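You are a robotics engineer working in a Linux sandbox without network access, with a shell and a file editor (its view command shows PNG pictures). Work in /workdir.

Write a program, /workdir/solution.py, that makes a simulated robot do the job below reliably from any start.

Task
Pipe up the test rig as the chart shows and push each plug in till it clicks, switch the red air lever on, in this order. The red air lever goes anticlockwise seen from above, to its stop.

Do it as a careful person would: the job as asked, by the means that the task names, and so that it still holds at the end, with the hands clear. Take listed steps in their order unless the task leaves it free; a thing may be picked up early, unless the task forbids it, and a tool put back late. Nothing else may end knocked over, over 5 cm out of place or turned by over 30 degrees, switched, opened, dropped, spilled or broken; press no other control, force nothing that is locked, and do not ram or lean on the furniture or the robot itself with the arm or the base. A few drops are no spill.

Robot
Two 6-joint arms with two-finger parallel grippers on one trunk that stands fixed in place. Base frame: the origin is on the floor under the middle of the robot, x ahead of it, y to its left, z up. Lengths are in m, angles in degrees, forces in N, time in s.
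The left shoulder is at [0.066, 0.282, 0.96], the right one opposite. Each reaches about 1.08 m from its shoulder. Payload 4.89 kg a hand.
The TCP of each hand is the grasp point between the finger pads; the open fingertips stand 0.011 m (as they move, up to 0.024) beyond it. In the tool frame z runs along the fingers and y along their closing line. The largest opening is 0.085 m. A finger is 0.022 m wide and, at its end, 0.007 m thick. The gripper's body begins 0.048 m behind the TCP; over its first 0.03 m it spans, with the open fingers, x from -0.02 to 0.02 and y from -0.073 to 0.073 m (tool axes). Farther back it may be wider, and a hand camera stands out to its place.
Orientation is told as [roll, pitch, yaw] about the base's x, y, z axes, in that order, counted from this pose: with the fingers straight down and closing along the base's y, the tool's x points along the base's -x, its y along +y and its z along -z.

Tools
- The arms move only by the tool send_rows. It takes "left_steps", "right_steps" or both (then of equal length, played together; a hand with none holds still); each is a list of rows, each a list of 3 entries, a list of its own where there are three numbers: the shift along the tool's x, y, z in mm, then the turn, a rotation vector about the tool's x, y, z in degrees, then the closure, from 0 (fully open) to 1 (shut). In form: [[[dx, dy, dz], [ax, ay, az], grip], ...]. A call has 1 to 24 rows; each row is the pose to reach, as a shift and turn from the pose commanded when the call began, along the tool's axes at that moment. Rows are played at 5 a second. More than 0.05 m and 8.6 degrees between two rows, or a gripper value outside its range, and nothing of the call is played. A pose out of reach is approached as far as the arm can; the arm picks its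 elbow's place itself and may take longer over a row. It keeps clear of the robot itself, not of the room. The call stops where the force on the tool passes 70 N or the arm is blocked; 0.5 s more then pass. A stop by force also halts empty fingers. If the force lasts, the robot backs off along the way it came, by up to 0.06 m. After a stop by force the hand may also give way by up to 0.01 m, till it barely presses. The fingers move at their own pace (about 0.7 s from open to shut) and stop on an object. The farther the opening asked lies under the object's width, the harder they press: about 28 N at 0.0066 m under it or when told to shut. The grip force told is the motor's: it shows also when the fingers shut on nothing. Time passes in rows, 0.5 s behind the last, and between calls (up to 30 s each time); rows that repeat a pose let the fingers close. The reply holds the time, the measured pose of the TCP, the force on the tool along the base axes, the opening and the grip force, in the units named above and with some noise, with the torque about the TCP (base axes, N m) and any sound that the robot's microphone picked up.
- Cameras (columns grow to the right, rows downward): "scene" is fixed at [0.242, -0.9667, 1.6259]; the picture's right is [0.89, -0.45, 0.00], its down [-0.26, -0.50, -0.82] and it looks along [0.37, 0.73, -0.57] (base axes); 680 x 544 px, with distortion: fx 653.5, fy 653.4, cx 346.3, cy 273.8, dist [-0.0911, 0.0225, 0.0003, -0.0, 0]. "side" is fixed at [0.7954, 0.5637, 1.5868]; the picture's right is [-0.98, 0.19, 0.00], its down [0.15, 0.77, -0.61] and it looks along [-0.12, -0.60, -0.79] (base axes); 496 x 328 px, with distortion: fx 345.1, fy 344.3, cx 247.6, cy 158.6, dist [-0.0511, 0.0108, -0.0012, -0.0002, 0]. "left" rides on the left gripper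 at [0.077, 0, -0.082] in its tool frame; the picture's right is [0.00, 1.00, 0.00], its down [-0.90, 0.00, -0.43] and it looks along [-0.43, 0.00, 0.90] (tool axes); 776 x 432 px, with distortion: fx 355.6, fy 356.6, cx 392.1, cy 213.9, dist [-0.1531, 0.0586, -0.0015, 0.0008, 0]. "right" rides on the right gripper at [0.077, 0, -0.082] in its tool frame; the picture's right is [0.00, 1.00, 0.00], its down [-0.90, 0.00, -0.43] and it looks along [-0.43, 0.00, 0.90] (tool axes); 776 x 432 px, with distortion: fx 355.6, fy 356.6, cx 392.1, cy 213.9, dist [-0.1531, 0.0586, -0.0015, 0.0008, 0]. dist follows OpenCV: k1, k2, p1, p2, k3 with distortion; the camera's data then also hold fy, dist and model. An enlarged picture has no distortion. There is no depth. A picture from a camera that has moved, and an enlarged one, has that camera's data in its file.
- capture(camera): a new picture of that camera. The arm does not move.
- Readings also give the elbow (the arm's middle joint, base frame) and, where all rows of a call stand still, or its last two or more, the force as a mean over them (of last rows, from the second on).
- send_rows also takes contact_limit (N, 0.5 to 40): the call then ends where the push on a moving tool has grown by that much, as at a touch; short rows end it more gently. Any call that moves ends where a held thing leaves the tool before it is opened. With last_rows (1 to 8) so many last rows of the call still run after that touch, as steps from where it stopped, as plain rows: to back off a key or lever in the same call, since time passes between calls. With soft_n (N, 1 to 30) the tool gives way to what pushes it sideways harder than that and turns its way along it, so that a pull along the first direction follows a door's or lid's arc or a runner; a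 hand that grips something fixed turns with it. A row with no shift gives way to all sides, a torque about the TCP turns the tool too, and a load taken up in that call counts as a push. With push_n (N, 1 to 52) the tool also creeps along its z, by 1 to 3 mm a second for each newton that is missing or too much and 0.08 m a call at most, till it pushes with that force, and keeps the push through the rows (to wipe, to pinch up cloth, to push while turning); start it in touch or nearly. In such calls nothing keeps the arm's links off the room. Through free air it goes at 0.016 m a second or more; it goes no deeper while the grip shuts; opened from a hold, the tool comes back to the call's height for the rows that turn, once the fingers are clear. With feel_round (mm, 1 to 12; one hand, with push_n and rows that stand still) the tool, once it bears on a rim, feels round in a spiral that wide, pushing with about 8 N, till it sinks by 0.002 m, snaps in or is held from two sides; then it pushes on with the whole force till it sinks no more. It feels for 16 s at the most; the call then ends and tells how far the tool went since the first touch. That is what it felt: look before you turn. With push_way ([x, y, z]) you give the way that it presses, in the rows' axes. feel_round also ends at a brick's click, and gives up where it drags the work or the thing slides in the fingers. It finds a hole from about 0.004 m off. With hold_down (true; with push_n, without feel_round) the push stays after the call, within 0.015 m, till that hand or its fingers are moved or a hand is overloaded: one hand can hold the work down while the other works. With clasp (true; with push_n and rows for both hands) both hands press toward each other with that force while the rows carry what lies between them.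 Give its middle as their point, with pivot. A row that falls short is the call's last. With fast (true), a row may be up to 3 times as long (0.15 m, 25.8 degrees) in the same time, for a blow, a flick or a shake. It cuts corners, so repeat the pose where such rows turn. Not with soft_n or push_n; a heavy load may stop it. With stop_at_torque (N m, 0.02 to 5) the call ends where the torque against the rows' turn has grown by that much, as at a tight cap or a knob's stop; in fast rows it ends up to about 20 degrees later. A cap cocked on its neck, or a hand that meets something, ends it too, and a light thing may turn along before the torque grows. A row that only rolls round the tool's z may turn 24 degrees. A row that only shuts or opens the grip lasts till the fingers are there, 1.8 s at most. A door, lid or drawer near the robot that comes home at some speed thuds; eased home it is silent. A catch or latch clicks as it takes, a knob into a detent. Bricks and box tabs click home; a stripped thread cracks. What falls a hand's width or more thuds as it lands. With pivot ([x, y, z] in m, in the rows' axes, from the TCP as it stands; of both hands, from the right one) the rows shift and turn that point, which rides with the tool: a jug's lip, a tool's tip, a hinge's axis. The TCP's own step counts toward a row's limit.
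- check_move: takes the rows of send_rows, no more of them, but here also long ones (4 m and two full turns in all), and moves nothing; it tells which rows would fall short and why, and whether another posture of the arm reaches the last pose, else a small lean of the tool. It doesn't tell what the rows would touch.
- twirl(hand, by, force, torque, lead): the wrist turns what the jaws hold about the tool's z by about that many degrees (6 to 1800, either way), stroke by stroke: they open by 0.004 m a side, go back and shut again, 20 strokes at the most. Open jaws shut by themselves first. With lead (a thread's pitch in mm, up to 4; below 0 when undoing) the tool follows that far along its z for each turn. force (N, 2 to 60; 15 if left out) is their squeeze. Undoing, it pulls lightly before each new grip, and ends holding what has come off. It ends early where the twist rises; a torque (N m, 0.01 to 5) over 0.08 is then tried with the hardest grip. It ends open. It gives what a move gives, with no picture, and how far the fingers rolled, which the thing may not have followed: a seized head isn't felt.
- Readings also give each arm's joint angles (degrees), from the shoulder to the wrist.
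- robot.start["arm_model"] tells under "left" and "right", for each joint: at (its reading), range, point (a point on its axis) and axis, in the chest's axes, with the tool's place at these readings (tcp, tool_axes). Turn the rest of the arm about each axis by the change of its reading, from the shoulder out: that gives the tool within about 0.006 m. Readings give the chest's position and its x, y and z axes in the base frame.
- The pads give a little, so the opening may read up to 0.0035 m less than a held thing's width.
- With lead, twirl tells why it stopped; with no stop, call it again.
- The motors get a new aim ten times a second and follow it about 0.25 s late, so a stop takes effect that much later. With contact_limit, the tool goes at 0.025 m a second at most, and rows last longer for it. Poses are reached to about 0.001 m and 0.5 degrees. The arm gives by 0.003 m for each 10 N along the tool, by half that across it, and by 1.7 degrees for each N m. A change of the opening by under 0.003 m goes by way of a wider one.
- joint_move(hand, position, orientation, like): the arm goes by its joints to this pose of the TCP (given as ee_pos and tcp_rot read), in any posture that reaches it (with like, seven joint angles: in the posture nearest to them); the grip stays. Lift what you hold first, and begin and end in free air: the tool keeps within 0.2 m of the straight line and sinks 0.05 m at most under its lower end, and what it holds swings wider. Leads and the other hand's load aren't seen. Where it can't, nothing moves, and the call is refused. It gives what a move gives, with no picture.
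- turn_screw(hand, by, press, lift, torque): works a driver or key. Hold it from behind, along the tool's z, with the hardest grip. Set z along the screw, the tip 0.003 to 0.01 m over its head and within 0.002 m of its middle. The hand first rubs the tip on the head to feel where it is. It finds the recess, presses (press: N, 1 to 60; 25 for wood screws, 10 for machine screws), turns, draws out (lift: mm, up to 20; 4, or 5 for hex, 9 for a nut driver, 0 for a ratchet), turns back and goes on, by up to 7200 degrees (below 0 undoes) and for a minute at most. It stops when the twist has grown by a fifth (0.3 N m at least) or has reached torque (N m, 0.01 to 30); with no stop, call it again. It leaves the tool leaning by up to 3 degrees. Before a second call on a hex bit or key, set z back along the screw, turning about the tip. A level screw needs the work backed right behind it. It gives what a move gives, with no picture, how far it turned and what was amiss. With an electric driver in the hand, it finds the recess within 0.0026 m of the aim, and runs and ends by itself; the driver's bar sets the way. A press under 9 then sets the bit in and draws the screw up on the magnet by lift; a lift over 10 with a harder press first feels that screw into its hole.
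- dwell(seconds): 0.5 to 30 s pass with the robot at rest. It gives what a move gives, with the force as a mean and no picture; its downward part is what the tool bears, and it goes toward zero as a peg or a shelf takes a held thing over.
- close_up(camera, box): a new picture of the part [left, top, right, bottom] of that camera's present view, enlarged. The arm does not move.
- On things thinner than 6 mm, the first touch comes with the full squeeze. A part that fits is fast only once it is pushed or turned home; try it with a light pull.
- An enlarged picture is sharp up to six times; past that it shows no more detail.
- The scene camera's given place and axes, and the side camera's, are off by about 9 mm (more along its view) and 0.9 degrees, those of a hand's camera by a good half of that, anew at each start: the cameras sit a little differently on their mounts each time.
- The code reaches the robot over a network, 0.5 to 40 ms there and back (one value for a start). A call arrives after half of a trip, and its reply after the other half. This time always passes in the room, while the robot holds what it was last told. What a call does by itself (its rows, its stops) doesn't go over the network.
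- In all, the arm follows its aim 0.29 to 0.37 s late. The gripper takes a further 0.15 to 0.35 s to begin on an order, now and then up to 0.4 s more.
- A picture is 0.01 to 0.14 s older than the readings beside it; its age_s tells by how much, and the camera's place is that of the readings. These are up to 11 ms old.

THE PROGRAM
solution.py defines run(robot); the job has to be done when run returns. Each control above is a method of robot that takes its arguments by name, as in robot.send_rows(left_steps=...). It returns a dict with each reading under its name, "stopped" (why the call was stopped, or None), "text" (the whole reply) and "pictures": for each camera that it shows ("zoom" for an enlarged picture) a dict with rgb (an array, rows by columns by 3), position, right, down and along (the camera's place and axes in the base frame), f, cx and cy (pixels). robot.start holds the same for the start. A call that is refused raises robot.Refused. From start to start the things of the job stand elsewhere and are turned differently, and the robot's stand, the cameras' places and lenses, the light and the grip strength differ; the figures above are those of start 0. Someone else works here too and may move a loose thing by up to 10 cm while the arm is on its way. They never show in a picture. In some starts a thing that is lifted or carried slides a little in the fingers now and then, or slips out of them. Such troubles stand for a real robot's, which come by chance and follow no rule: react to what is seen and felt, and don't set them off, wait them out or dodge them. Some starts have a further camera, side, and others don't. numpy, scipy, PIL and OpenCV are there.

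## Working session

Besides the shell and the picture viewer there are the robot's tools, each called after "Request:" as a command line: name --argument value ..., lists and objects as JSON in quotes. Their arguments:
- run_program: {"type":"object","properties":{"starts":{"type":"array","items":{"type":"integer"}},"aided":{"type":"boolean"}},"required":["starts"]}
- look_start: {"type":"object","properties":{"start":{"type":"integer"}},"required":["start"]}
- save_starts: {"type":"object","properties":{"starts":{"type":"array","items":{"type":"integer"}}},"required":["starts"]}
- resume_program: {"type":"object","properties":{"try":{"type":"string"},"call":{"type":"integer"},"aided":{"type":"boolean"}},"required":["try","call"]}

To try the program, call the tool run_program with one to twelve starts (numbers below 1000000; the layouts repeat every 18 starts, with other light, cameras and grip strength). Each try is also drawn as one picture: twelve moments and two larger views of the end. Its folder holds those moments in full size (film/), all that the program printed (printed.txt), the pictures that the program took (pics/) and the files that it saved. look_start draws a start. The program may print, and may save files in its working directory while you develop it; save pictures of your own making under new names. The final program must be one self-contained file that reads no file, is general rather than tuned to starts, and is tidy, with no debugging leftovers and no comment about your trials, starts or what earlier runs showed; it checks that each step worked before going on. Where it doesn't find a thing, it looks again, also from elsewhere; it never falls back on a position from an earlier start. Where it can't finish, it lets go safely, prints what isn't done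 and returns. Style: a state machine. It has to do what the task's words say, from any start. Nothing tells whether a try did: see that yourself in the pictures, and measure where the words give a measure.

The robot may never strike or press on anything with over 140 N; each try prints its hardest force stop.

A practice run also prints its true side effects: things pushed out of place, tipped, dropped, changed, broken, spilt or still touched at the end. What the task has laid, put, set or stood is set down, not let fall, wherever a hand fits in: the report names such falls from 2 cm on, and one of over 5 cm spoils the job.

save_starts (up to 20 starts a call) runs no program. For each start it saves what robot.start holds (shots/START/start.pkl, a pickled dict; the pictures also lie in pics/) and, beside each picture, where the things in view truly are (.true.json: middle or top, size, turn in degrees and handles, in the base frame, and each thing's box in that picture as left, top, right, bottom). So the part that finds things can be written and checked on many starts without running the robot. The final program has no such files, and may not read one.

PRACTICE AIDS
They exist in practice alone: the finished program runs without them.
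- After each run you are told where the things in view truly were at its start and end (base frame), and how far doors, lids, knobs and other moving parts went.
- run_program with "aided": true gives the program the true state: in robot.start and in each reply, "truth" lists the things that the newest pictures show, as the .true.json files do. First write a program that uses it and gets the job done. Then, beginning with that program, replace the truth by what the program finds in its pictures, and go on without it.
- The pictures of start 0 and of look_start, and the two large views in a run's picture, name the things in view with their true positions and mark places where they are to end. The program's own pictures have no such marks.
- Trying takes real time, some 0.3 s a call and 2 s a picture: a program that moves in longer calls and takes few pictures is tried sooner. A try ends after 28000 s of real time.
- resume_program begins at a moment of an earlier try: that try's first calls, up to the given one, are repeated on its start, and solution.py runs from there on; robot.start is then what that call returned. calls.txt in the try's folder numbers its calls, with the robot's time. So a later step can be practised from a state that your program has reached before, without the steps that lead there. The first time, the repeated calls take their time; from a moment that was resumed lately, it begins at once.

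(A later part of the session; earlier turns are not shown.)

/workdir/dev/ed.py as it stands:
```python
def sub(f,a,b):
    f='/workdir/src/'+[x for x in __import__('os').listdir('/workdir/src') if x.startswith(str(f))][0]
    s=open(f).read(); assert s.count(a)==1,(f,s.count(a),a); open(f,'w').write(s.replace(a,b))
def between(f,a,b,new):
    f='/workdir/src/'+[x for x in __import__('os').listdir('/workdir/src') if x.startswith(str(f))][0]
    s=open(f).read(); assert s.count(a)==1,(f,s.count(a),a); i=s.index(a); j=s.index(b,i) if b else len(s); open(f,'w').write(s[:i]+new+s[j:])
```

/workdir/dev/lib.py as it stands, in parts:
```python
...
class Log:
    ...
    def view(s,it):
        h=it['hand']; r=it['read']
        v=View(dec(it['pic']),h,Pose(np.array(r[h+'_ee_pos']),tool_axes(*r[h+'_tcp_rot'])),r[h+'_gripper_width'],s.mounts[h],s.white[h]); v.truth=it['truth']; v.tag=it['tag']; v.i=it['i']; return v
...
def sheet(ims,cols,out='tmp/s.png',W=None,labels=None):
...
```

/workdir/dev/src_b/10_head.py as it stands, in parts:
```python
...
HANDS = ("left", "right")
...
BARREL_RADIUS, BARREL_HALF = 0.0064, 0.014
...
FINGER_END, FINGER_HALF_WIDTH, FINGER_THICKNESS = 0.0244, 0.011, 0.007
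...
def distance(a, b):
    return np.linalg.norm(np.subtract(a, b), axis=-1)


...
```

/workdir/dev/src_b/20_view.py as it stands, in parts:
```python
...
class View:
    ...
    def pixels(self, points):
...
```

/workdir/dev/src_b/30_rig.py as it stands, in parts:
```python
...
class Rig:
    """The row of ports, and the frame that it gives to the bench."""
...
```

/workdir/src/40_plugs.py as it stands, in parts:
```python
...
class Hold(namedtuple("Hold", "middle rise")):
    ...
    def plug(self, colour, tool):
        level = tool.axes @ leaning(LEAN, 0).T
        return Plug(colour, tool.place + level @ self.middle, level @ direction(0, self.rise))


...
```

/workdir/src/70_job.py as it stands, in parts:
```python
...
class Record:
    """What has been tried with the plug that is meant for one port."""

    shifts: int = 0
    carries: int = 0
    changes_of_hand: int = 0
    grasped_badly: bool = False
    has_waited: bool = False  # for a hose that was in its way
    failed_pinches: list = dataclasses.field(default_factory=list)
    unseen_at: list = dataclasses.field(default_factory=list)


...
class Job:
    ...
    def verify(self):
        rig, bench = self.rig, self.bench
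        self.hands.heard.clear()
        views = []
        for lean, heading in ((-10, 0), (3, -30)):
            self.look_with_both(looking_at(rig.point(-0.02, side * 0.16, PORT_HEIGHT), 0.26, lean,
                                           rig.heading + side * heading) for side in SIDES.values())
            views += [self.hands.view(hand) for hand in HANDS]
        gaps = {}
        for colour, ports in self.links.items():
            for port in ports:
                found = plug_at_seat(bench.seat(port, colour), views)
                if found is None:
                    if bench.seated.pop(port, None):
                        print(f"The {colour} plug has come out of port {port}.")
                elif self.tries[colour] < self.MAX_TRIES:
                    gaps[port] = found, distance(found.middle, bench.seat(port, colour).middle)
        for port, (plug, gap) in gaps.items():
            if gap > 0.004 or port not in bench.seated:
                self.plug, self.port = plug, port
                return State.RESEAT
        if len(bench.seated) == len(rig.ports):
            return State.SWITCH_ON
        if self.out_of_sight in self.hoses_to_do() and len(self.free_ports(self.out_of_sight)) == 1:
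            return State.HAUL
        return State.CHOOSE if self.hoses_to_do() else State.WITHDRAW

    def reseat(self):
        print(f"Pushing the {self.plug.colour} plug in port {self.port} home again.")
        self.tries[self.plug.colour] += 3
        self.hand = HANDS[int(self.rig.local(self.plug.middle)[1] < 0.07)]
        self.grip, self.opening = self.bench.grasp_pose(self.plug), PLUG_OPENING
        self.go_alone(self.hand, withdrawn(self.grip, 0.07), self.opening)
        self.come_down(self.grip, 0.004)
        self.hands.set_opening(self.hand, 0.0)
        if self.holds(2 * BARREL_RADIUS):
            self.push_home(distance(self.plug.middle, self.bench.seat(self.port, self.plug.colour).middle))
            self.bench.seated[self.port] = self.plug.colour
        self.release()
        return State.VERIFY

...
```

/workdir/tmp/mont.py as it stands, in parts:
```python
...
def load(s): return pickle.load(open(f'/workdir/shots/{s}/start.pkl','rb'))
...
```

Request:
run_program --starts '[223,205,128,200,233,208,217,38]' --aided true

```text
start 223: the program ran to its end; ended at 715 s after 397 calls; force stops 0; side effects: none; picture: runs/022_start223/film.png
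truly, at the start (base frame, m): yellow hose middle [0.654, 0.247, 0.743]; yellow plug middle [0.747, 0.324, 0.746], turned -78.0 degrees; yellow plug middle [0.771, 0.216, 0.746], turned -78.0 degrees; red hose middle [0.681, 0.079, 0.743]; red plug middle [0.775, 0.153, 0.746], turned -79.0 degrees; red plug middle [0.796, 0.045, 0.746], turned -79.0 degrees; black hose middle [0.644, -0.073, 0.744]; black plug middle [0.728, 0.013, 0.746], turned -71.0 degrees; black plug middle [0.764, -0.091, 0.746], turned -72.0 degrees; blue hose middle [0.696, -0.15, 0.743]; blue plug middle [0.816, -0.137, 0.746], turned -111.0 degrees; blue plug middle [0.777, -0.24, 0.746], turned -111.0 degrees; green hose middle [0.574, -0.306, 0.74]; green plug middle [0.694, -0.312, 0.746], turned -120.0 degrees; green plug middle [0.64, -0.407, 0.746], turned -120.0 degrees; red air lever middle [0.88, 0.296, 0.798], turned to 0.0 degrees (shut 0.0, open 90.0)
truly, at the end (base frame, m): yellow hose middle [0.762, 0.085, 0.764]; yellow plug middle [0.863, 0.176, 0.78], turned -90.0 degrees; yellow plug middle [0.863, -0.004, 0.78], turned -90.0 degrees; red hose middle [0.758, 0.08, 0.76]; red plug middle [0.863, 0.124, 0.78], turned -90.0 degrees; red plug middle [0.863, 0.032, 0.78], turned -90.0 degrees; black hose middle [0.758, -0.149, 0.76]; black plug middle [0.863, -0.111, 0.78], turned -92.0 degrees; black plug middle [0.863, -0.19, 0.78], turned -90.0 degrees; blue hose middle [0.764, -0.175, 0.764]; blue plug middle [0.863, -0.076, 0.78], turned -90.0 degrees; blue plug middle [0.863, -0.271, 0.78], turned -90.0 degrees; green hose middle [0.783, -0.179, 0.771]; green plug middle [0.863, -0.04, 0.78], turned -90.0 degrees; green plug middle [0.863, -0.319, 0.78], turned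 -90.0 degrees; red air lever middle [0.854, 0.27, 0.798], turned to 90.0 degrees (shut 0.0, open 90.0)
truly, parts that move: red air lever turns from 0 (shut) to 90 (open) degrees: 0 at the start, 0 to 90 on the way, 90 at the end
The chart joins these ports, counted from the right: {'red': [7, 8], 'yellow': [6, 9], 'green': [0, 5], 'blue': [1, 4], 'black': [2, 3]}
A black plug clicked into port 2.
A black plug clicked into port 3.
A red plug clicked into port 7.
A red plug clicked into port 8.
Shifting a blue plug to a free place.
A blue plug clicked into port 1.
Could not take the plug: the plug does not sit well in the fingers.
Shifting a blue plug to a free place.
A blue plug clicked into port 4.
A yellow plug clicked into port 6.
A yellow plug clicked into port 9.
A green plug clicked into port 5.
A green plug clicked into port 0.
The air lever has turned by 90 degrees to its stop.
Done: the rig is piped up and the air is on.
real 1318 sim 714.5

start 205: the program ran to its end; ended at 655 s after 354 calls; force stops 0; side effects: none; picture: runs/022_start205/film.png
truly, at the start (base frame, m): yellow hose middle [0.654, 0.247, 0.743]; yellow plug middle [0.747, 0.324, 0.746], turned -78.0 degrees; yellow plug middle [0.771, 0.216, 0.746], turned -78.0 degrees; red hose middle [0.681, 0.079, 0.743]; red plug middle [0.775, 0.153, 0.746], turned -79.0 degrees; red plug middle [0.796, 0.045, 0.746], turned -79.0 degrees; black hose middle [0.644, -0.073, 0.744]; black plug middle [0.728, 0.013, 0.746], turned -71.0 degrees; black plug middle [0.764, -0.091, 0.746], turned -72.0 degrees; blue hose middle [0.696, -0.15, 0.743]; blue plug middle [0.816, -0.137, 0.746], turned -111.0 degrees; blue plug middle [0.777, -0.24, 0.746], turned -111.0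 degrees; green hose middle [0.574, -0.306, 0.74]; green plug middle [0.694, -0.312, 0.746], turned -120.0 degrees; green plug middle [0.64, -0.407, 0.746], turned -120.0 degrees; red air lever middle [0.88, 0.296, 0.798], turned to 0.0 degrees (shut 0.0, open 90.0)
truly, at the end (base frame, m): yellow hose middle [0.762, 0.085, 0.764]; yellow plug middle [0.863, 0.176, 0.78], turned -90.0 degrees; yellow plug middle [0.863, -0.004, 0.78], turned -90.0 degrees; red hose middle [0.758, 0.081, 0.76]; red plug middle [0.863, 0.124, 0.78], turned -90.0 degrees; red plug middle [0.863, 0.032, 0.78], turned -90.0 degrees; black hose middle [0.758, -0.151, 0.757]; black plug middle [0.863, -0.112, 0.779], turned -90.0 degrees; black plug middle [0.863, -0.19, 0.78], turned -90.0 degrees; blue hose middle [0.764, -0.175, 0.763]; blue plug middle [0.863, -0.076, 0.78], turned -90.0 degrees; blue plug middle [0.863, -0.271, 0.78], turned -91.0 degrees; green hose middle [0.782, -0.178, 0.77]; green plug middle [0.862, -0.04, 0.78], turned -90.0 degrees; green plug middle [0.863, -0.319, 0.78], turned -91.0 degrees; red air lever middle [0.854, 0.27, 0.798], turned to 90.0 degrees (shut 0.0, open 90.0)
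truly, parts that move: red air lever turns from 0 (shut) to 90 (open) degrees: 0 at the start, 0 to 90 on the way, 90 at the end
The chart joins these ports, counted from the right: {'red': [7, 8], 'yellow': [6, 9], 'green': [0, 5], 'blue': [1, 4], 'black': [2, 3]}
A black plug clicked into port 2.
A black plug clicked into port 3.
A red plug clicked into port 7.
A red plug clicked into port 8.
Shifting a blue plug to a free place.
A blue plug clicked into port 1.
A blue plug clicked into port 4.
A yellow plug clicked into port 6.
A yellow plug clicked into port 9.
A green plug clicked into port 5.
A green plug clicked into port 0.
The air lever has turned by 91 degrees to its stop.
Done: the rig is piped up and the air is on.
real 1175 sim 654.5

start 128: the program ran to its end; ended at 1450 s after 789 calls; force stops 0; side effects: none; picture: runs/022_start128/film.png
truly, at the start (base frame, m): yellow hose middle [0.767, 0.224, 0.743]; yellow plug middle [0.864, 0.296, 0.746], turned -81.0 degrees; yellow plug middle [0.881, 0.187, 0.746], turned -81.0 degrees; red hose middle [0.671, 0.028, 0.743]; red plug middle [0.766, 0.101, 0.746], turned -80.0 degrees; red plug middle [0.786, -0.007, 0.746], turned -80.0 degrees; black hose middle [0.619, -0.102, 0.744]; black plug middle [0.715, -0.029, 0.747], turned -77.0 degrees; black plug middle [0.734, -0.139, 0.746], turned -81.0 degrees; blue hose middle [0.624, -0.097, 0.745]; blue plug middle [0.745, -0.078, 0.746], turned -109.0 degrees; blue plug middle [0.707, -0.183, 0.746], turned -106.0 degrees; green hose middle [0.677, -0.31, 0.743]; green plug middle [0.796, -0.296, 0.746], turned -111.0 degrees; green plug middle [0.758, -0.399, 0.746], turned -111.0 degrees; red air lever middle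 [0.88, 0.246, 0.798], turned to 0.0 degrees (shut 0.0, open 90.0)
truly, at the end (base frame, m): yellow hose middle [0.765, 0.028, 0.766]; yellow plug middle [0.863, 0.126, 0.78], turned -90.0 degrees; yellow plug middle [0.862, -0.055, 0.78], turned -88.0 degrees; red hose middle [0.758, 0.029, 0.76]; red plug middle [0.863, 0.074, 0.78], turned -90.0 degrees; red plug middle [0.863, -0.018, 0.78], turned -90.0 degrees; black hose middle [0.761, -0.202, 0.761]; black plug middle [0.863, -0.162, 0.78], turned -90.0 degrees; black plug middle [0.863, -0.24, 0.78], turned -90.0 degrees; blue hose middle [0.766, -0.209, 0.76]; blue plug middle [0.86, -0.126, 0.779], turned -89.0 degrees; blue plug middle [0.863, -0.32, 0.78], turned -92.0 degrees; green hose middle [0.786, -0.229, 0.761]; green plug middle [0.863, -0.09, 0.78], turned -90.0 degrees; green plug middle [0.863, -0.369, 0.78], turned -90.0 degrees; red air lever middle [0.854, 0.22, 0.798], turned to 90.0 degrees (shut 0.0, open 90.0)
truly, parts that move: red air lever turns from 0 (shut) to 90 (open) degrees: 0 at the start, 0 to 90 on the way, 90 at the end
 counted from the right: {'red': [7, 8], 'yellow': [6, 9], 'green': [0, 5], 'blue': [1, 4], 'black': [2, 3]}
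A blue plug clicked into port 1.
Shifting a blue plug to a free place.
The black hose is in the way of a blue plug, so it comes first.
A black plug clicked into port 2.
Shifting a black plug to a free place.
The blue hose is in the way of a black plug, so it comes first.
A blue plug clicked into port 4.
Shifting a black plug to a free place.
Could not draw a badly lying plug to a free place: it did not come all the way.
Shifting a black plug to a free place.
Could not draw a badly lying plug to a free place: it did not come all the way.
Shifting a black plug to a free place.
Could not draw a badly lying plug to a free place: the fingers missed it.
Shifting a black plug to a free place.
Could not draw a badly lying plug to a free place: something stopped the hand on its way down.
Shifting a black plug to a free place.
Could not draw a badly lying plug to a free place: it did not come all the way.
Shifting a black plug to a free place.
Could not draw a badly lying plug to a free place: it did not come all the way.
Shifting a black plug to a free place.
Could not draw a badly lying plug to a free place: it did not come all the way.
A red plug clicked into port 7.
A red plug clicked into port 8.
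Shifting a yellow plug to a free place.
A yellow plug clicked into port 6.
A yellow plug clicked into port 9.
Shifting a green plug to a free place.
Shifting a green plug to a free place.
A green plug clicked into port 5.
A green plug clicked into port 0.
Shifting a black plug to a free place.
Could not take the plug: something stopped the hand on its way down.
Shifting a black plug to a free place.
Could not draw a badly lying plug to a free place: the plug is not to be seen where it lay.
Shifting a black plug to a free place.
Could not draw a badly lying plug to a free place: something stopped the hand on its way down.
Could not take the plug: something stopped the hand on its way down.
Shifting a black plug to a free place.
Could not take the plug: something stopped the hand on its way down.
Shifting a black plug to a free place.
Could not draw a badly lying plug to a free place: the fingers missed it.
Could not take the plug: more than the plug lies between the fingers.
Shifting a black plug to a free place.
A black plug clicked into port 3.
The air lever has turned by 90 degrees to its stop.
Done: the rig is piped up and the air is on.
real 2717 sim 1449.5

start 200: the program ran to its end; ended at 874 s after 482 calls; force stops 0; side effects: none; picture: runs/022_start200/film.png
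truly, at the start (base frame, m): yellow hose middle [0.767, 0.224, 0.743]; yellow plug middle [0.864, 0.296, 0.746], turned -81.0 degrees; yellow plug middle [0.881, 0.187, 0.746], turned -81.0 degrees; red hose middle [0.671, 0.028, 0.743]; red plug middle [0.766, 0.101, 0.746], turned -80.0 degrees; red plug middle [0.786, -0.007, 0.746], turned -80.0 degrees; black hose middle [0.619, -0.102, 0.744]; black plug middle [0.715, -0.029, 0.747], turned -77.0 degrees; black plug middle [0.734, -0.139, 0.746], turned -81.0 degrees; blue hose middle [0.624, -0.097, 0.745]; blue plug middle [0.745, -0.078, 0.746], turned -109.0 degrees; blue plug middle [0.707, -0.183, 0.746], turned -106.0 degrees; green hose middle [0.677, -0.31, 0.743]; green plug middle [0.796, -0.296, 0.746], turned -111.0 degrees; green plug middle [0.758, -0.399, 0.746], turned -111.0 degrees; red air lever middle [0.88, 0.246, 0.798], turned to 0.0 degrees (shut 0.0, open 90.0)
truly, at the end (base frame, m): yellow hose middle [0.762, 0.035, 0.763]; yellow plug middle [0.863, 0.126, 0.78], turned -90.0 degrees; yellow plug middle [0.863, -0.054, 0.78], turned -90.0 degrees; red hose middle [0.758, 0.031, 0.76]; red plug middle [0.863, 0.074, 0.78], turned -90.0 degrees; red plug middle [0.863, -0.018, 0.78], turned -90.0 degrees; black hose middle [0.758, -0.199, 0.759]; black plug middle [0.863, -0.162, 0.78], turned -90.0 degrees; black plug middle [0.862, -0.24, 0.78], turned -90.0 degrees; blue hose middle [0.767, -0.209, 0.763]; blue plug middle [0.862, -0.126, 0.78], turned -91.0 degrees; blue plug middle [0.863, -0.321, 0.78], turned -91.0 degrees; green hose middle [0.784, -0.228, 0.764]; green plug middle [0.863, -0.09, 0.78], turned -90.0 degrees; green plug middle [0.863, -0.369, 0.78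], turned -91.0 degrees; red air lever middle [0.854, 0.22, 0.798], turned to 90.0 degrees (shut 0.0, open 90.0)
truly, parts that move: red air lever turns from 0 (shut) to 90 (open) degrees: 0 at the start, 0 to 90 on the way, 90 at the end
The chart joins these ports, counted from the right: {'red': [7, 8], 'yellow': [6, 9], 'green': [0, 5], 'blue': [1, 4], 'black': [2, 3]}
A blue plug clicked into port 1.
A blue plug clicked into port 4.
Shifting a black plug to a free place.
A black plug clicked into port 2.
Shifting a black plug to a free place.
Could not draw a badly lying plug to a free place: it did not come all the way.
Shifting a black plug to a free place.
A black plug clicked into port 3.
A red plug clicked into port 7.
A red plug clicked into port 8.
Shifting a green plug to a free place.
Could not take the plug: the plug does not sit well in the fingers.
Shifting a green plug to a free place.
A green plug clicked into port 5.
A green plug clicked into port 0.
Shifting a yellow plug to a free place.
A yellow plug clicked into port 6.
A yellow plug clicked into port 9.
The air lever has turned by 89 degrees to its stop.
Done: the rig is piped up and the air is on.
real 1650 sim 874.5

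start 233: the program ran to its end; ended at 791 s after 418 calls; force stops 0; side effects: none; picture: runs/022_start233/film.png
truly, at the start (base frame, m): yellow hose middle [0.611, 0.144, 0.744]; yellow plug middle [0.731, 0.153, 0.747], turned -112.0 degrees; yellow plug middle [0.689, 0.053, 0.746], turned -113.0 degrees; red hose middle [0.679, 0.129, 0.743]; red plug middle [0.798, 0.15, 0.746], turned -107.0 degrees; red plug middle [0.765, 0.045, 0.746], turned -107.0 degrees; black hose middle [0.606, -0.095, 0.743]; black plug middle [0.715, -0.043, 0.746], turned -92.0 degrees; black plug middle [0.711, -0.153, 0.747], turned -92.0 degrees; blue hose middle [0.707, -0.125, 0.743]; blue plug middle [0.826, -0.107, 0.746], turned -109.0 degrees; blue plug middle [0.79, -0.211, 0.746], turned -109.0 degrees; green hose middle [0.598, -0.445, 0.743]; green plug middle [0.665, -0.345, 0.746], turned -61.0 degrees; green plug middle [0.718, -0.442, 0.746], turned -61.0 degrees; red air lever middle [0.88, 0.246, 0.798], turned to 0.0 degrees (shut 0.0, open 90.0)
truly, at the end (base frame, m): yellow hose middle [0.763, 0.037, 0.764]; yellow plug middle [0.863, 0.126, 0.78], turned -90.0 degrees; yellow plug middle [0.863, -0.054, 0.78], turned -90.0 degrees; red hose middle [0.758, 0.031, 0.76]; red plug middle [0.863, 0.074, 0.78], turned -90.0 degrees; red plug middle [0.863, -0.018, 0.78], turned -90.0 degrees; black hose middle [0.758, -0.204, 0.76]; black plug middle [0.863, -0.162, 0.78], turned -90.0 degrees; black plug middle [0.863, -0.24, 0.78], turned -90.0 degrees; blue hose middle [0.766, -0.224, 0.759]; blue plug middle [0.863, -0.126, 0.78], turned -90.0 degrees; blue plug middle [0.863, -0.321, 0.78], turned -90.0 degrees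; green hose middle [0.783, -0.229, 0.769]; green plug middle [0.863, -0.09, 0.78], turned -90.0 degrees; green plug middle [0.863, -0.369, 0.78], turned -90.0 degrees; red air lever middle [0.854, 0.22, 0.798], turned to 90.0 degrees (shut 0.0, open 90.0)
truly, parts that move: red air lever turns from 0 (shut) to 90 (open) degrees: 0 at the start, 0 to 90 on the way, 90 at the end
The chart joins these ports, counted from the right: {'red': [7, 8], 'yellow': [6, 9], 'green': [0, 5], 'blue': [1, 4], 'black': [2, 3]}
A blue plug clicked into port 1.
A blue plug clicked into port 4.
Shifting a black plug to a free place.
A black plug clicked into port 2.
A black plug clicked into port 3.
A red plug clicked into port 7.
A red plug clicked into port 8.
Shifting a yellow plug to a free place.
A yellow plug clicked into port 6.
Shifting a yellow plug to a free place.
Shifting a yellow plug to a free place.
A yellow plug clicked into port 9.
A green plug clicked into port 5.
A green plug clicked into port 0.
The air lever has turned by 91 degrees to its stop.
Done: the rig is piped up and the air is on.
real 1381 sim 790.7

start 208: the program ran to its end; ended at 711 s after 382 calls; force stops 0; side effects: none; picture: runs/022_start208/film.png
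truly, at the start (base frame, m): yellow hose middle [0.756, 0.318, 0.743]; yellow plug middle [0.877, 0.319, 0.746], turned -116.0 degrees; yellow plug middle [0.828, 0.221, 0.746], turned -116.0 degrees; red hose middle [0.697, 0.041, 0.744]; red plug middle [0.813, 0.072, 0.746], turned -102.0 degrees; red plug middle [0.79, -0.036, 0.746], turned -102.0 degrees; black hose middle [0.71, -0.048, 0.743]; black plug middle [0.818, 0.001, 0.746], turned -94.0 degrees; black plug middle [0.816, -0.109, 0.746], turned -93.0 degrees; blue hose middle [0.591, -0.13, 0.742]; blue plug middle [0.675, -0.044, 0.746], turned -71.0 degrees; blue plug middle [0.71, -0.148, 0.746], turned -71.0 degrees; green hose middle [0.681, -0.319, 0.743]; green plug middle [0.799, -0.294, 0.746], turned -105.0 degrees; green plug middle [0.77, -0.4, 0.746], turned -105.0 degrees; red air lever middle [0.88, 0.296, 0.798], turned to 0.0 degrees (shut 0.0, open 90.0)
truly, at the end (base frame, m): yellow hose middle [0.762, 0.084, 0.763]; yellow plug middle [0.863, 0.176, 0.78], turned -90.0 degrees; yellow plug middle [0.863, -0.004, 0.78], turned -90.0 degrees; red hose middle [0.758, 0.078, 0.76]; red plug middle [0.863, 0.124, 0.78], turned -90.0 degrees; red plug middle [0.863, 0.032, 0.78], turned -90.0 degrees; black hose middle [0.758, -0.145, 0.76]; black plug middle [0.863, -0.112, 0.78], turned -90.0 degrees; black plug middle [0.863, -0.19, 0.78], turned -90.0 degrees; blue hose middle [0.765, -0.175, 0.762]; blue plug middle [0.863, -0.076, 0.78], turned -90.0 degrees; blue plug middle [0.863, -0.271, 0.78], turned -90.0 degrees; green hose middle [0.782, -0.179, 0.77]; green plug middle [0.863, -0.04, 0.78], turned -89.0 degrees; green plug middle [0.863, -0.319, 0.78], turned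 -90.0 degrees; red air lever middle [0.854, 0.27, 0.798], turned to 90.0 degrees (shut 0.0, open 90.0)
truly, parts that move: red air lever turns from 0 (shut) to 90 (open) degrees: 0 at the start, 0 to 90 on the way, 90 at the end
The chart joins these ports, counted from the right: {'red': [7, 8], 'yellow': [6, 9], 'green': [0, 5], 'blue': [1, 4], 'black': [2, 3]}
A blue plug clicked into port 1.
A blue plug clicked into port 4.
A black plug clicked into port 2.
A black plug clicked into port 3.
A red plug clicked into port 8.
Shifting a red plug to a free place.
Shifting a red plug to a free place.
A red plug clicked into port 7.
A yellow plug clicked into port 6.
A yellow plug clicked into port 9.
A green plug clicked into port 5.
A green plug clicked into port 0.
The air lever has turned by 91 degrees to its stop.
Done: the rig is piped up and the air is on.
real 1316 sim 711.4

start 217: the program ran to its end; ended at 784 s after 413 calls; force stops 0; side effects: none; picture: runs/022_start217/film.png
truly, at the start (base frame, m): yellow hose middle [0.63, 0.136, 0.743]; yellow plug middle [0.725, 0.21, 0.746], turned -79.0 degrees; yellow plug middle [0.746, 0.102, 0.746], turned -79.0 degrees; red hose middle [0.697, 0.001, 0.743]; red plug middle [0.802, 0.06, 0.746], turned -88.0 degrees; red plug middle [0.806, -0.05, 0.746], turned -88.0 degrees; black hose middle [0.646, -0.106, 0.743]; black plug middle [0.723, -0.031, 0.746], turned -65.0 degrees; black plug middle [0.77, -0.131, 0.746], turned -65.0 degrees; blue hose middle [0.564, -0.188, 0.739]; blue plug middle [0.683, -0.176, 0.746], turned -111.0 degrees; blue plug middle [0.643, -0.278, 0.746], turned -111.0 degrees; green hose middle [0.685, -0.39, 0.743]; green plug middle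 [0.805, -0.378, 0.746], turned -111.0 degrees; green plug middle [0.764, -0.481, 0.746], turned -111.0 degrees; red air lever middle [0.88, 0.196, 0.798], turned to 0.0 degrees (shut 0.0, open 90.0)
truly, at the end (base frame, m): yellow hose middle [0.762, -0.016, 0.763]; yellow plug middle [0.863, 0.076, 0.78], turned -90.0 degrees; yellow plug middle [0.863, -0.104, 0.78], turned -90.0 degrees; red hose middle [0.758, -0.02, 0.76]; red plug middle [0.863, 0.024, 0.78], turned -90.0 degrees; red plug middle [0.863, -0.068, 0.78], turned -90.0 degrees; black hose middle [0.762, -0.233, 0.76]; black plug middle [0.863, -0.212, 0.78], turned -90.0 degrees; black plug middle [0.863, -0.29, 0.78], turned -90.0 degrees; blue hose middle [0.766, -0.28, 0.76]; blue plug middle [0.863, -0.176, 0.78], turned -90.0 degrees; blue plug middle [0.863, -0.371, 0.78], turned -90.0 degrees; green hose middle [0.783, -0.279, 0.768]; green plug middle [0.863, -0.14, 0.78], turned -90.0 degrees; green plug middle [0.863, -0.419, 0.78], turned -91.0 degrees; red air lever middle [0.854, 0.17, 0.798], turned to 90.0 degrees (shut 0.0, open 90.0)
truly, parts that move: red air lever turns from 0 (shut) to 90 (open) degrees: 0 at the start, 0 to 90 on the way, 90 at the end
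The chart joins these ports, counted from the right: {'red': [7, 8], 'yellow': [6, 9], 'green': [0, 5], 'blue': [1, 4], 'black': [2, 3]}
A blue plug clicked into port 1.
Shifting a blue plug to a free place.
A blue plug clicked into port 4.
A black plug clicked into port 2.
Could not take the plug: something stopped the hand on its way down.
Shifting a black plug to a free place.
A black plug clicked into port 3.
A red plug clicked into port 7.
A red plug clicked into port 8.
A yellow plug clicked into port 6.
A yellow plug clicked into port 9.
Shifting a green plug to a free place.
A green plug clicked into port 5.
A green plug clicked into port 0.
The air lever has turned by 92 degrees to its stop.
Done: the rig is piped up and the air is on.
real 1367 sim 784.2

start 38: the program ran to its end; ended at 1089 s after 611 calls; force stops 0; side effects: none; picture: runs/022_start38/film.png
truly, at the start (base frame, m): yellow hose middle [0.767, 0.224, 0.743]; yellow plug middle [0.864, 0.296, 0.746], turned -81.0 degrees; yellow plug middle [0.881, 0.187, 0.746], turned -81.0 degrees; red hose middle [0.671, 0.028, 0.743]; red plug middle [0.766, 0.101, 0.746], turned -80.0 degrees; red plug middle [0.786, -0.007, 0.746], turned -80.0 degrees; black hose middle [0.619, -0.102, 0.744]; black plug middle [0.715, -0.029, 0.747], turned -77.0 degrees; black plug middle [0.734, -0.139, 0.746], turned -81.0 degrees; blue hose middle [0.624, -0.097, 0.745]; blue plug middle [0.745, -0.078, 0.746], turned -109.0 degrees; blue plug middle [0.707, -0.183, 0.746], turned -106.0 degrees; green hose middle [0.677, -0.31, 0.743]; green plug middle [0.796, -0.296, 0.746], turned -111.0 degrees; green plug middle [0.758, -0.399, 0.746], turned -111.0 degrees; red air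 lever middle [0.88, 0.246, 0.798], turned to 0.0 degrees (shut 0.0, open 90.0)
truly, at the end (base frame, m): yellow hose middle [0.762, 0.035, 0.763]; yellow plug middle [0.863, 0.126, 0.78], turned -90.0 degrees; yellow plug middle [0.863, -0.054, 0.78], turned -90.0 degrees; red hose middle [0.758, 0.03, 0.76]; red plug middle [0.863, 0.074, 0.78], turned -90.0 degrees; red plug middle [0.863, -0.018, 0.78], turned -90.0 degrees; black hose middle [0.758, -0.203, 0.759]; black plug middle [0.862, -0.162, 0.78], turned -89.0 degrees; black plug middle [0.863, -0.24, 0.78], turned -90.0 degrees; blue hose middle [0.764, -0.223, 0.762]; blue plug middle [0.862, -0.126, 0.78], turned -89.0 degrees; blue plug middle [0.863, -0.321, 0.78], turned -90.0 degrees; green hose middle [0.783, -0.229, 0.769]; green plug middle [0.863, -0.09, 0.78], turned -90.0 degrees; green plug middle [0.863, -0.369, 0.78], turned -90.0 degrees; red air lever middle [0.854, 0.22, 0.798], turned to 90.0 degrees (shut 0.0, open 90.0)
truly, parts that move: red air lever turns from 0 (shut) to 90 (open) degrees: 0 at the start, 0 to 90 on the way, 90 at the end
The chart joins these ports, counted from the right: {'red': [7, 8], 'yellow': [6, 9], 'green': [0, 5], 'blue': [1, 4], 'black': [2, 3]}
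A blue plug clicked into port 1.
A blue plug clicked into port 4.
Shifting a black plug to a free place.
Could not take the plug: the plug does not sit well in the fingers.
Shifting a black plug to a free place.
A black plug clicked into port 2.
Shifting a black plug to a free place.
Could not draw a badly lying plug to a free place: it did not come all the way.
Shifting a black plug to a free place.
Could not take the plug: the plug does not sit well in the fingers.
Shifting a black plug to a free place.
Shifting a black plug to a free place.
A black plug clicked into port 3.
A red plug clicked into port 7.
A red plug clicked into port 8.
Shifting a green plug to a free place.
Could not take the plug: the plug does not sit well in the fingers.
Shifting a green plug to a free place.
Could not draw a badly lying plug to a free place: more than the plug lies between the fingers.
Shifting a green plug to a free place.
A green plug clicked into port 5.
A green plug clicked into port 0.
Shifting a yellow plug to a free place.
A yellow plug clicked into port 6.
A yellow plug clicked into port 9.
The air lever has turned by 91 degrees to its stop.
Done: the rig is piped up and the air is on.
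real 1912 sim 1088.9
```

```bash
cd /workdir; cat > tmp/w.py <<'E'
exec(open('/workdir/dev/lib.py').read())
np.set_printoptions(linewidth=200,suppress=True)
V=[]
for f in sorted(glob.glob('runs/022*/log.pkl')):
    d=pickle.load(open(f,'rb'))
    for i,(tag,kw,rep) in enumerate(d['log']):
        for h in HANDS:
            if h+'_steps' in kw and 'send_rows' in tag and abs(kw[h+'_steps'][-1][2]-(1-0.0135/0.085))<1e-6:
                V.append((rep[h+'_gripper_force'],rep[h+'_gripper_width']*1000))
                if V[-1][0]>1.2: print(f,i,tag,V[-1], 'next',d['log'][i+1][2][h+'_gripper_width'],d['log'][i+1][2][h+'_gripper_force'])
V=np.array(V); print(len(V),np.percentile(V,[0,10,50,90,95,100],axis=0).T)
L=Log('022_start128'); last=None
for i,(tag,kw,rep) in enumerate(L.log):
    if rep.get('heard'): print(i,tag,rep['heard'])
    for t in rep.get('truth') or []:
        if t['name']=='blue plug' and abs(t['centre'][1]+0.126)<0.004 and t['centre'][2]>0.775:
            c=np.round(t['centre'],4).tolist()
            if last is None or abs(c[0]-last[0])>0.0004: print(i,tag,c); last=c
for n in L.d['notes']:
    if n[1]=='plug_at_seat' and n[2]: print(n[0],n[2][0],np.round(n[2][1],4))
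print(L.rig.ports[4])
E
python tmp/w.py
```

```text
runs/022_start128/log.pkl 713 GRASP:send_rows (2.7, 11.6) next 0.0212 0.0
runs/022_start38/log.pkl 427 SHIFT:send_rows (5.4, 14.8) next 0.0208 0.0
98 [[ 0.   0.   0.1  0.2  0.3  5.4]
 [11.6 13.1 13.6 14.1 14.2 14.8]]
52 INSERT:send_rows snap
111 INSERT:send_rows snap
163 CARRY:send_rows [0.781, -0.126, 0.793]
165 INSERT:send_rows [0.839, -0.125, 0.78]
166 INSERT:send_rows [0.844, -0.127, 0.778]
167 INSERT:send_rows [0.849, -0.126, 0.78]
168 INSERT:send_rows [0.857, -0.126, 0.78]
169 INSERT:send_rows snap
169 INSERT:send_rows [0.863, -0.126, 0.78]
200 LET_GO:send_rows [0.862, -0.127, 0.778]
275 SHIFT:send_rows [0.861, -0.126, 0.778]
297 LET_GO:send_rows [0.86, -0.127, 0.778]
345 INSERT:send_rows snap
373 INSERT:send_rows snap
425 INSERT:send_rows snap
453 INSERT:send_rows snap
526 INSERT:send_rows snap
554 INSERT:send_rows snap
761 INSERT:send_rows snap
771 red [ 0.8604 -0.0177  0.7801]
771 red [0.8606 0.0748 0.78  ]
771 yellow [ 0.8589 -0.0539  0.78  ]
771 yellow [0.8605 0.1272 0.78  ]
771 green [ 0.8599 -0.3694  0.7799]
771 green [ 0.8594 -0.0899  0.7801]
771 blue [ 0.8596 -0.3215  0.7799]
771 blue [ 0.8568 -0.1261  0.78  ]
771 black [ 0.8608 -0.2404  0.7799]
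771 black [ 0.8605 -0.1622  0.78  ]
[ 0.87471059 -0.12606681  0.78002773]
```

View /workdir/runs/022_start128/film.png

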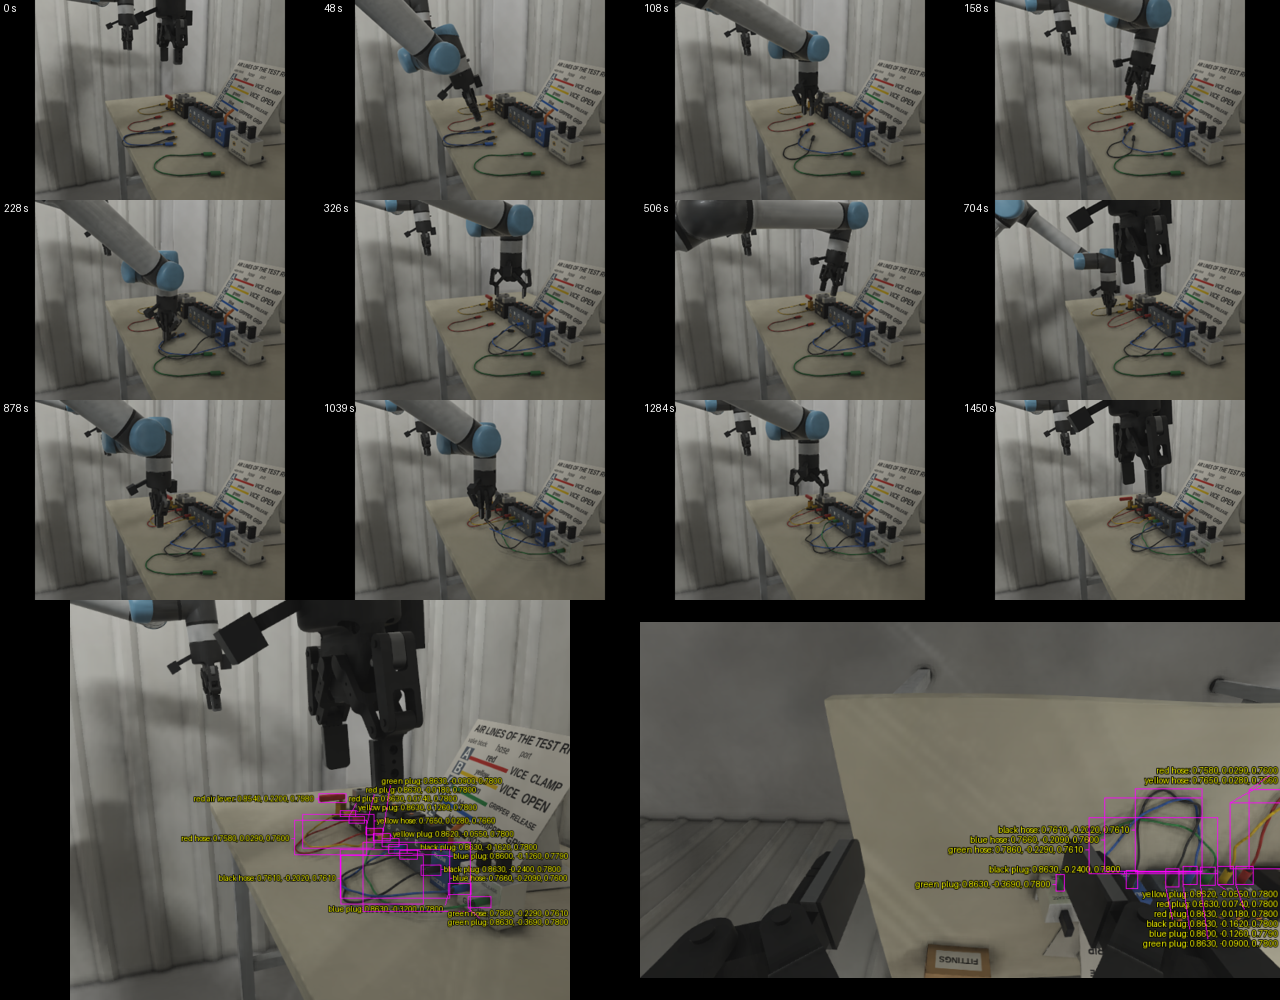

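```bash
cd /workdir; cat > tmp/g.py <<'E'
exec(open('/workdir/dev/lib.py').read())
np.set_printoptions(linewidth=200,suppress=True)
G=[]
for f in sorted(glob.glob('runs/*/log.pkl')):
    if f<'runs/008': continue
    d=pickle.load(open(f,'rb'))
    if d['ports'] is None: continue
    rig=Rig(d['ports']); row=[]
    for n in d['notes']:
        if n[1]=='plug_at_seat' and n[2]:
            m=np.array(n[2][1]); k=distance(rig.ports,m).argmin(); gap=distance(m,rig.ports[k]-BARREL_HALF*rig.inward)*1000
            T=[t for _,_,rep in d['log'][max(0,n[0]-7):n[0]] for t in rep.get('truth') or [] if t['name']==n[2][0]+' plug' and distance(t['centre'],m)<0.012]
            tg=(0.863-T[-1]['centre'][0])*1000 if T else np.nan
            G.append((gap,tg)); row.append(gap)
            if gap>1.7 or tg>0.5: print(f[5:-8],n[0],n[2][0],k,round(gap,1),round(tg,1))
G=np.array(G); g=G[G[:,1]<0.5,0]; print(len(G),len(g),np.percentile(g,[0,10,50,90,97,99,100]).round(2))
E
python tmp/g.py
```

```text
008_start25 325 black 3 0.0 1.0
008_start34 306 black 2 0.0 1.0
009_start28 495 black 2 0.0 1.0
009_start38 482 blue 4 4.0 3.0
009_start41 442 yellow 6 2.2 2.0
009_start41 442 yellow 9 0.5 1.0
010_start42 269 black 2 0.0 1.0
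010_start42 425 black 2 0.0 1.0
014_start128 39 green 5 2.1 nan
014_start128 158 green 5 1.9 nan
015_start128 78 green 0 2.2 nan
015_start128 78 blue 1 1.9 nan
015_start128 180 green 0 2.2 nan
015_start128 180 blue 1 1.9 nan
016_start22 403 blue 1 1.2 1.0
022_start128 771 yellow 6 1.7 1.0
022_start128 771 blue 4 3.9 3.0
022_start200 464 blue 4 1.1 1.0
022_start200 464 black 2 0.0 1.0
022_start205 336 green 5 1.4 1.0
022_start38 593 blue 4 1.9 1.0
022_start38 593 black 3 0.8 1.0
474 402 [0.   0.   0.39 0.79 1.04 1.19 1.44]
```

```bash
cd /workdir; python - <<'E'
exec(open('dev/ed.py').read())
sub(70,'''    carries: int = 0
''','''    carries: int = 0
    reseats: int = 0
''')
sub(70,'''                elif self.tries[colour] < self.MAX_TRIES:
                    gaps[port]''','''                elif self.records[port].reseats < self.MAX_REPEATS:
                    gaps[port]''')
sub(70,'''            if gap > 0.004 or port not in bench.seated:''','''            if gap > 0.0018 + 0.0005 * self.records[port].reseats or port not in bench.seated:''')
sub(70,'''        self.tries[self.plug.colour] += 3
''','''        self.records[self.port].reseats += 1
''')
E
cat dev/states.py | head -30; python dev/states.py 022_start128 | cut -c1-150 | head -150
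```

```text
exec(open('/workdir/dev/lib.py').read())
L=Log(sys.argv[1]); a,b=int(sys.argv[2]),int(sys.argv[3])
for i,k,v in L.d['notes']:
    if not a<=i<=b: continue
    if k=='state' and v[0] not in ('CHOOSE','CARRY','LET_GO','INSERT'): print(i,v[:3],v[3] and (v[3][0],np.round(v[3][1],3),round(heading_of(v[3][2]))))
    if k=='setback': print(i,'   !',v)Traceback (most recent call last):
  File "/workdir/dev/states.py", line 2, in <module>
    L=Log(sys.argv[1]); a,b=int(sys.argv[2]),int(sys.argv[3])
                                ~~~~~~~~^^^
IndexError: list index out of range
```

```bash
cd /workdir; python dev/states.py 022_start128 0 800 | grep -v INSPECT | cut -c1-150; cat > dev/looks.py <<'E'
exec(open('/workdir/dev/lib.py').read())
# looks.py run cols scale from to : last picture of each close look, with the pinch and path
L=Log(sys.argv[1]); cols,sc,a,b=int(sys.argv[2]),float(sys.argv[3]),int(sys.argv[4]),int(sys.argv[5]); ims=[];labs=[]
sts=[n for n in L.d['notes'] if n[1]=='state']
for n,m in zip(sts,sts[1:]):
    if n[2][0]!='INSPECT' or not a<=n[0]<=b: continue
    its=[it for it in L.items if n[0]<=it['i']<m[0]]; v=L.view(its[-1]); im=np.ascontiguousarray(np.clip(v.rgb*200/np.percentile(v.rgb,85),0,255).astype(np.uint8))
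    if m[2][0] in('SHIFT','GRASP'):
        tips=lambda p:[tuple(v.pixels(np.array(p[0])+np.array(p[1])@[0,s*m[2][6]/2,FINGER_END-0.005]).astype(int).tolist()) for s in(1,-1)]
        cv2.line(im,*tips(m[2][4]),(255,0,255),2)
        if m[2][0]=='SHIFT':
            for p in m[2][5][1:]: cv2.line(im,*tips(p),(0,255,255),1)
    ims.append(im[30:400,170:620]); labs.append(f'{n[0]} {m[2][0]} {m[2][3][0]} {m[2][2]}')
sheet(ims,cols,W=int(450*sc),labels=labs)
E
python dev/looks.py 022_start128 4 0.9 50 335
```

```text
1 ['SURVEY', 'left', None] None
22 ['READ_CHART', 'left', None] None
38 ['GRASP', 'right', 1] ('blue', array([ 0.705, -0.182,  0.746]), -16)
66 ['SHIFT', 'right', 4] ('blue', array([ 0.744, -0.069,  0.747]), 45)
97 ['GRASP', 'right', 2] ('black', array([ 0.74 , -0.144,  0.746]), 64)
125 ['SHIFT', 'right', 3] ('black', array([ 0.735, -0.086,  0.746]), 70)
155 ['GRASP', 'right', 4] ('blue', array([ 0.776, -0.129,  0.746]), 16)
192 ['SHIFT', 'right', 3] ('black', array([ 0.827, -0.114,  0.751]), 23)
200    ! it did not come all the way
213 ['SHIFT', 'right', 3] ('black', array([ 0.826, -0.113,  0.75 ]), 25)
221    ! it did not come all the way
234 ['SHIFT', 'right', 3] ('black', array([ 0.824, -0.109,  0.749]), 28)
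241    ! the fingers missed it
253 ['SHIFT', 'right', 3] ('black', array([ 0.822, -0.108,  0.749]), 28)
257    ! something stopped the hand on its way down
268 ['SHIFT', 'right', 3] ('black', array([ 0.824, -0.109,  0.748]), 28)
276    ! it did not come all the way
289 ['SHIFT', 'right', 3] ('black', array([ 0.82 , -0.1  ,  0.747]), 39)
297    ! it did not come all the way
310 ['SHIFT', 'right', 3] ('black', array([ 0.817, -0.107,  0.748]), 40)
318    ! it did not come all the way
331 ['GRASP', 'left', 7] ('red', array([ 0.784, -0.006,  0.745]), 11)
359 ['GRASP', 'left', 8] ('red', array([0.766, 0.105, 0.746]), 22)
390 ['SHIFT', 'left', 6] ('yellow', array([0.879, 0.187, 0.746]), 9)
411 ['GRASP', 'left', 6] ('yellow', array([0.806, 0.17 , 0.746]), -2)
439 ['GRASP', 'left', 9] ('yellow', array([0.791, 0.194, 0.746]), 51)
467 ['SHIFT', 'right', 5] ('green', array([ 0.794, -0.296,  0.746]), -19)
491 ['SHIFT', 'right', 5] ('green', array([ 0.761, -0.283,  0.746]), -28)
512 ['GRASP', 'right', 5] ('green', array([ 0.763, -0.186,  0.746]), -11)
540 ['GRASP', 'right', 0] ('green', array([ 0.714, -0.358,  0.746]), -72)
568 ['SHIFT', 'right', 3] ('black', array([ 0.836, -0.029,  0.746]), 59)
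589 ['GRASP', 'right', 3] ('black', array([ 0.796, -0.035,  0.748]), 75)
594    ! something stopped the hand on its way down
605 ['SHIFT', 'right', 3] ('black', array([ 0.795, -0.036,  0.75 ]), 76)
608    ! the plug is not to be seen where it lay
619 ['SHIFT', 'right', 3] ('black', array([ 0.795, -0.036,  0.751]), 75)
624    ! something stopped the hand on its way down
635 ['GRASP', 'right', 3] ('black', array([ 0.795, -0.035,  0.75 ]), 76)
640    ! something stopped the hand on its way down
651 ['SHIFT', 'right', 3] ('black', array([ 0.795, -0.034,  0.75 ]), 75)
672 ['GRASP', 'right', 3] ('black', array([ 0.776, -0.036,  0.748]), 71)
677    ! something stopped the hand on its way down
688 ['SHIFT', 'right', 3] ('black', array([ 0.769, -0.053,  0.755]), 69)
696    ! the fingers missed it
708 ['GRASP', 'right', 3] ('black', array([ 0.775, -0.036,  0.748]), 69)
715    ! more than the plug lies between the fingers
726 ['SHIFT', 'right', 3] ('black', array([ 0.777, -0.035,  0.748]), 68)
747 ['GRASP', 'right', 3] ('black', array([ 0.784, -0.045,  0.746]), 65)
765 ['VERIFY', 'right', 3] ('black', array([ 0.784, -0.045,  0.746]), 65)
771 ['SWITCH_ON', 'right', 3] ('black', array([ 0.784, -0.045,  0.746]), 65)
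789 ['WITHDRAW', 'left', 3] ('black', array([ 0.784, -0.045,  0.746]), 65)
```

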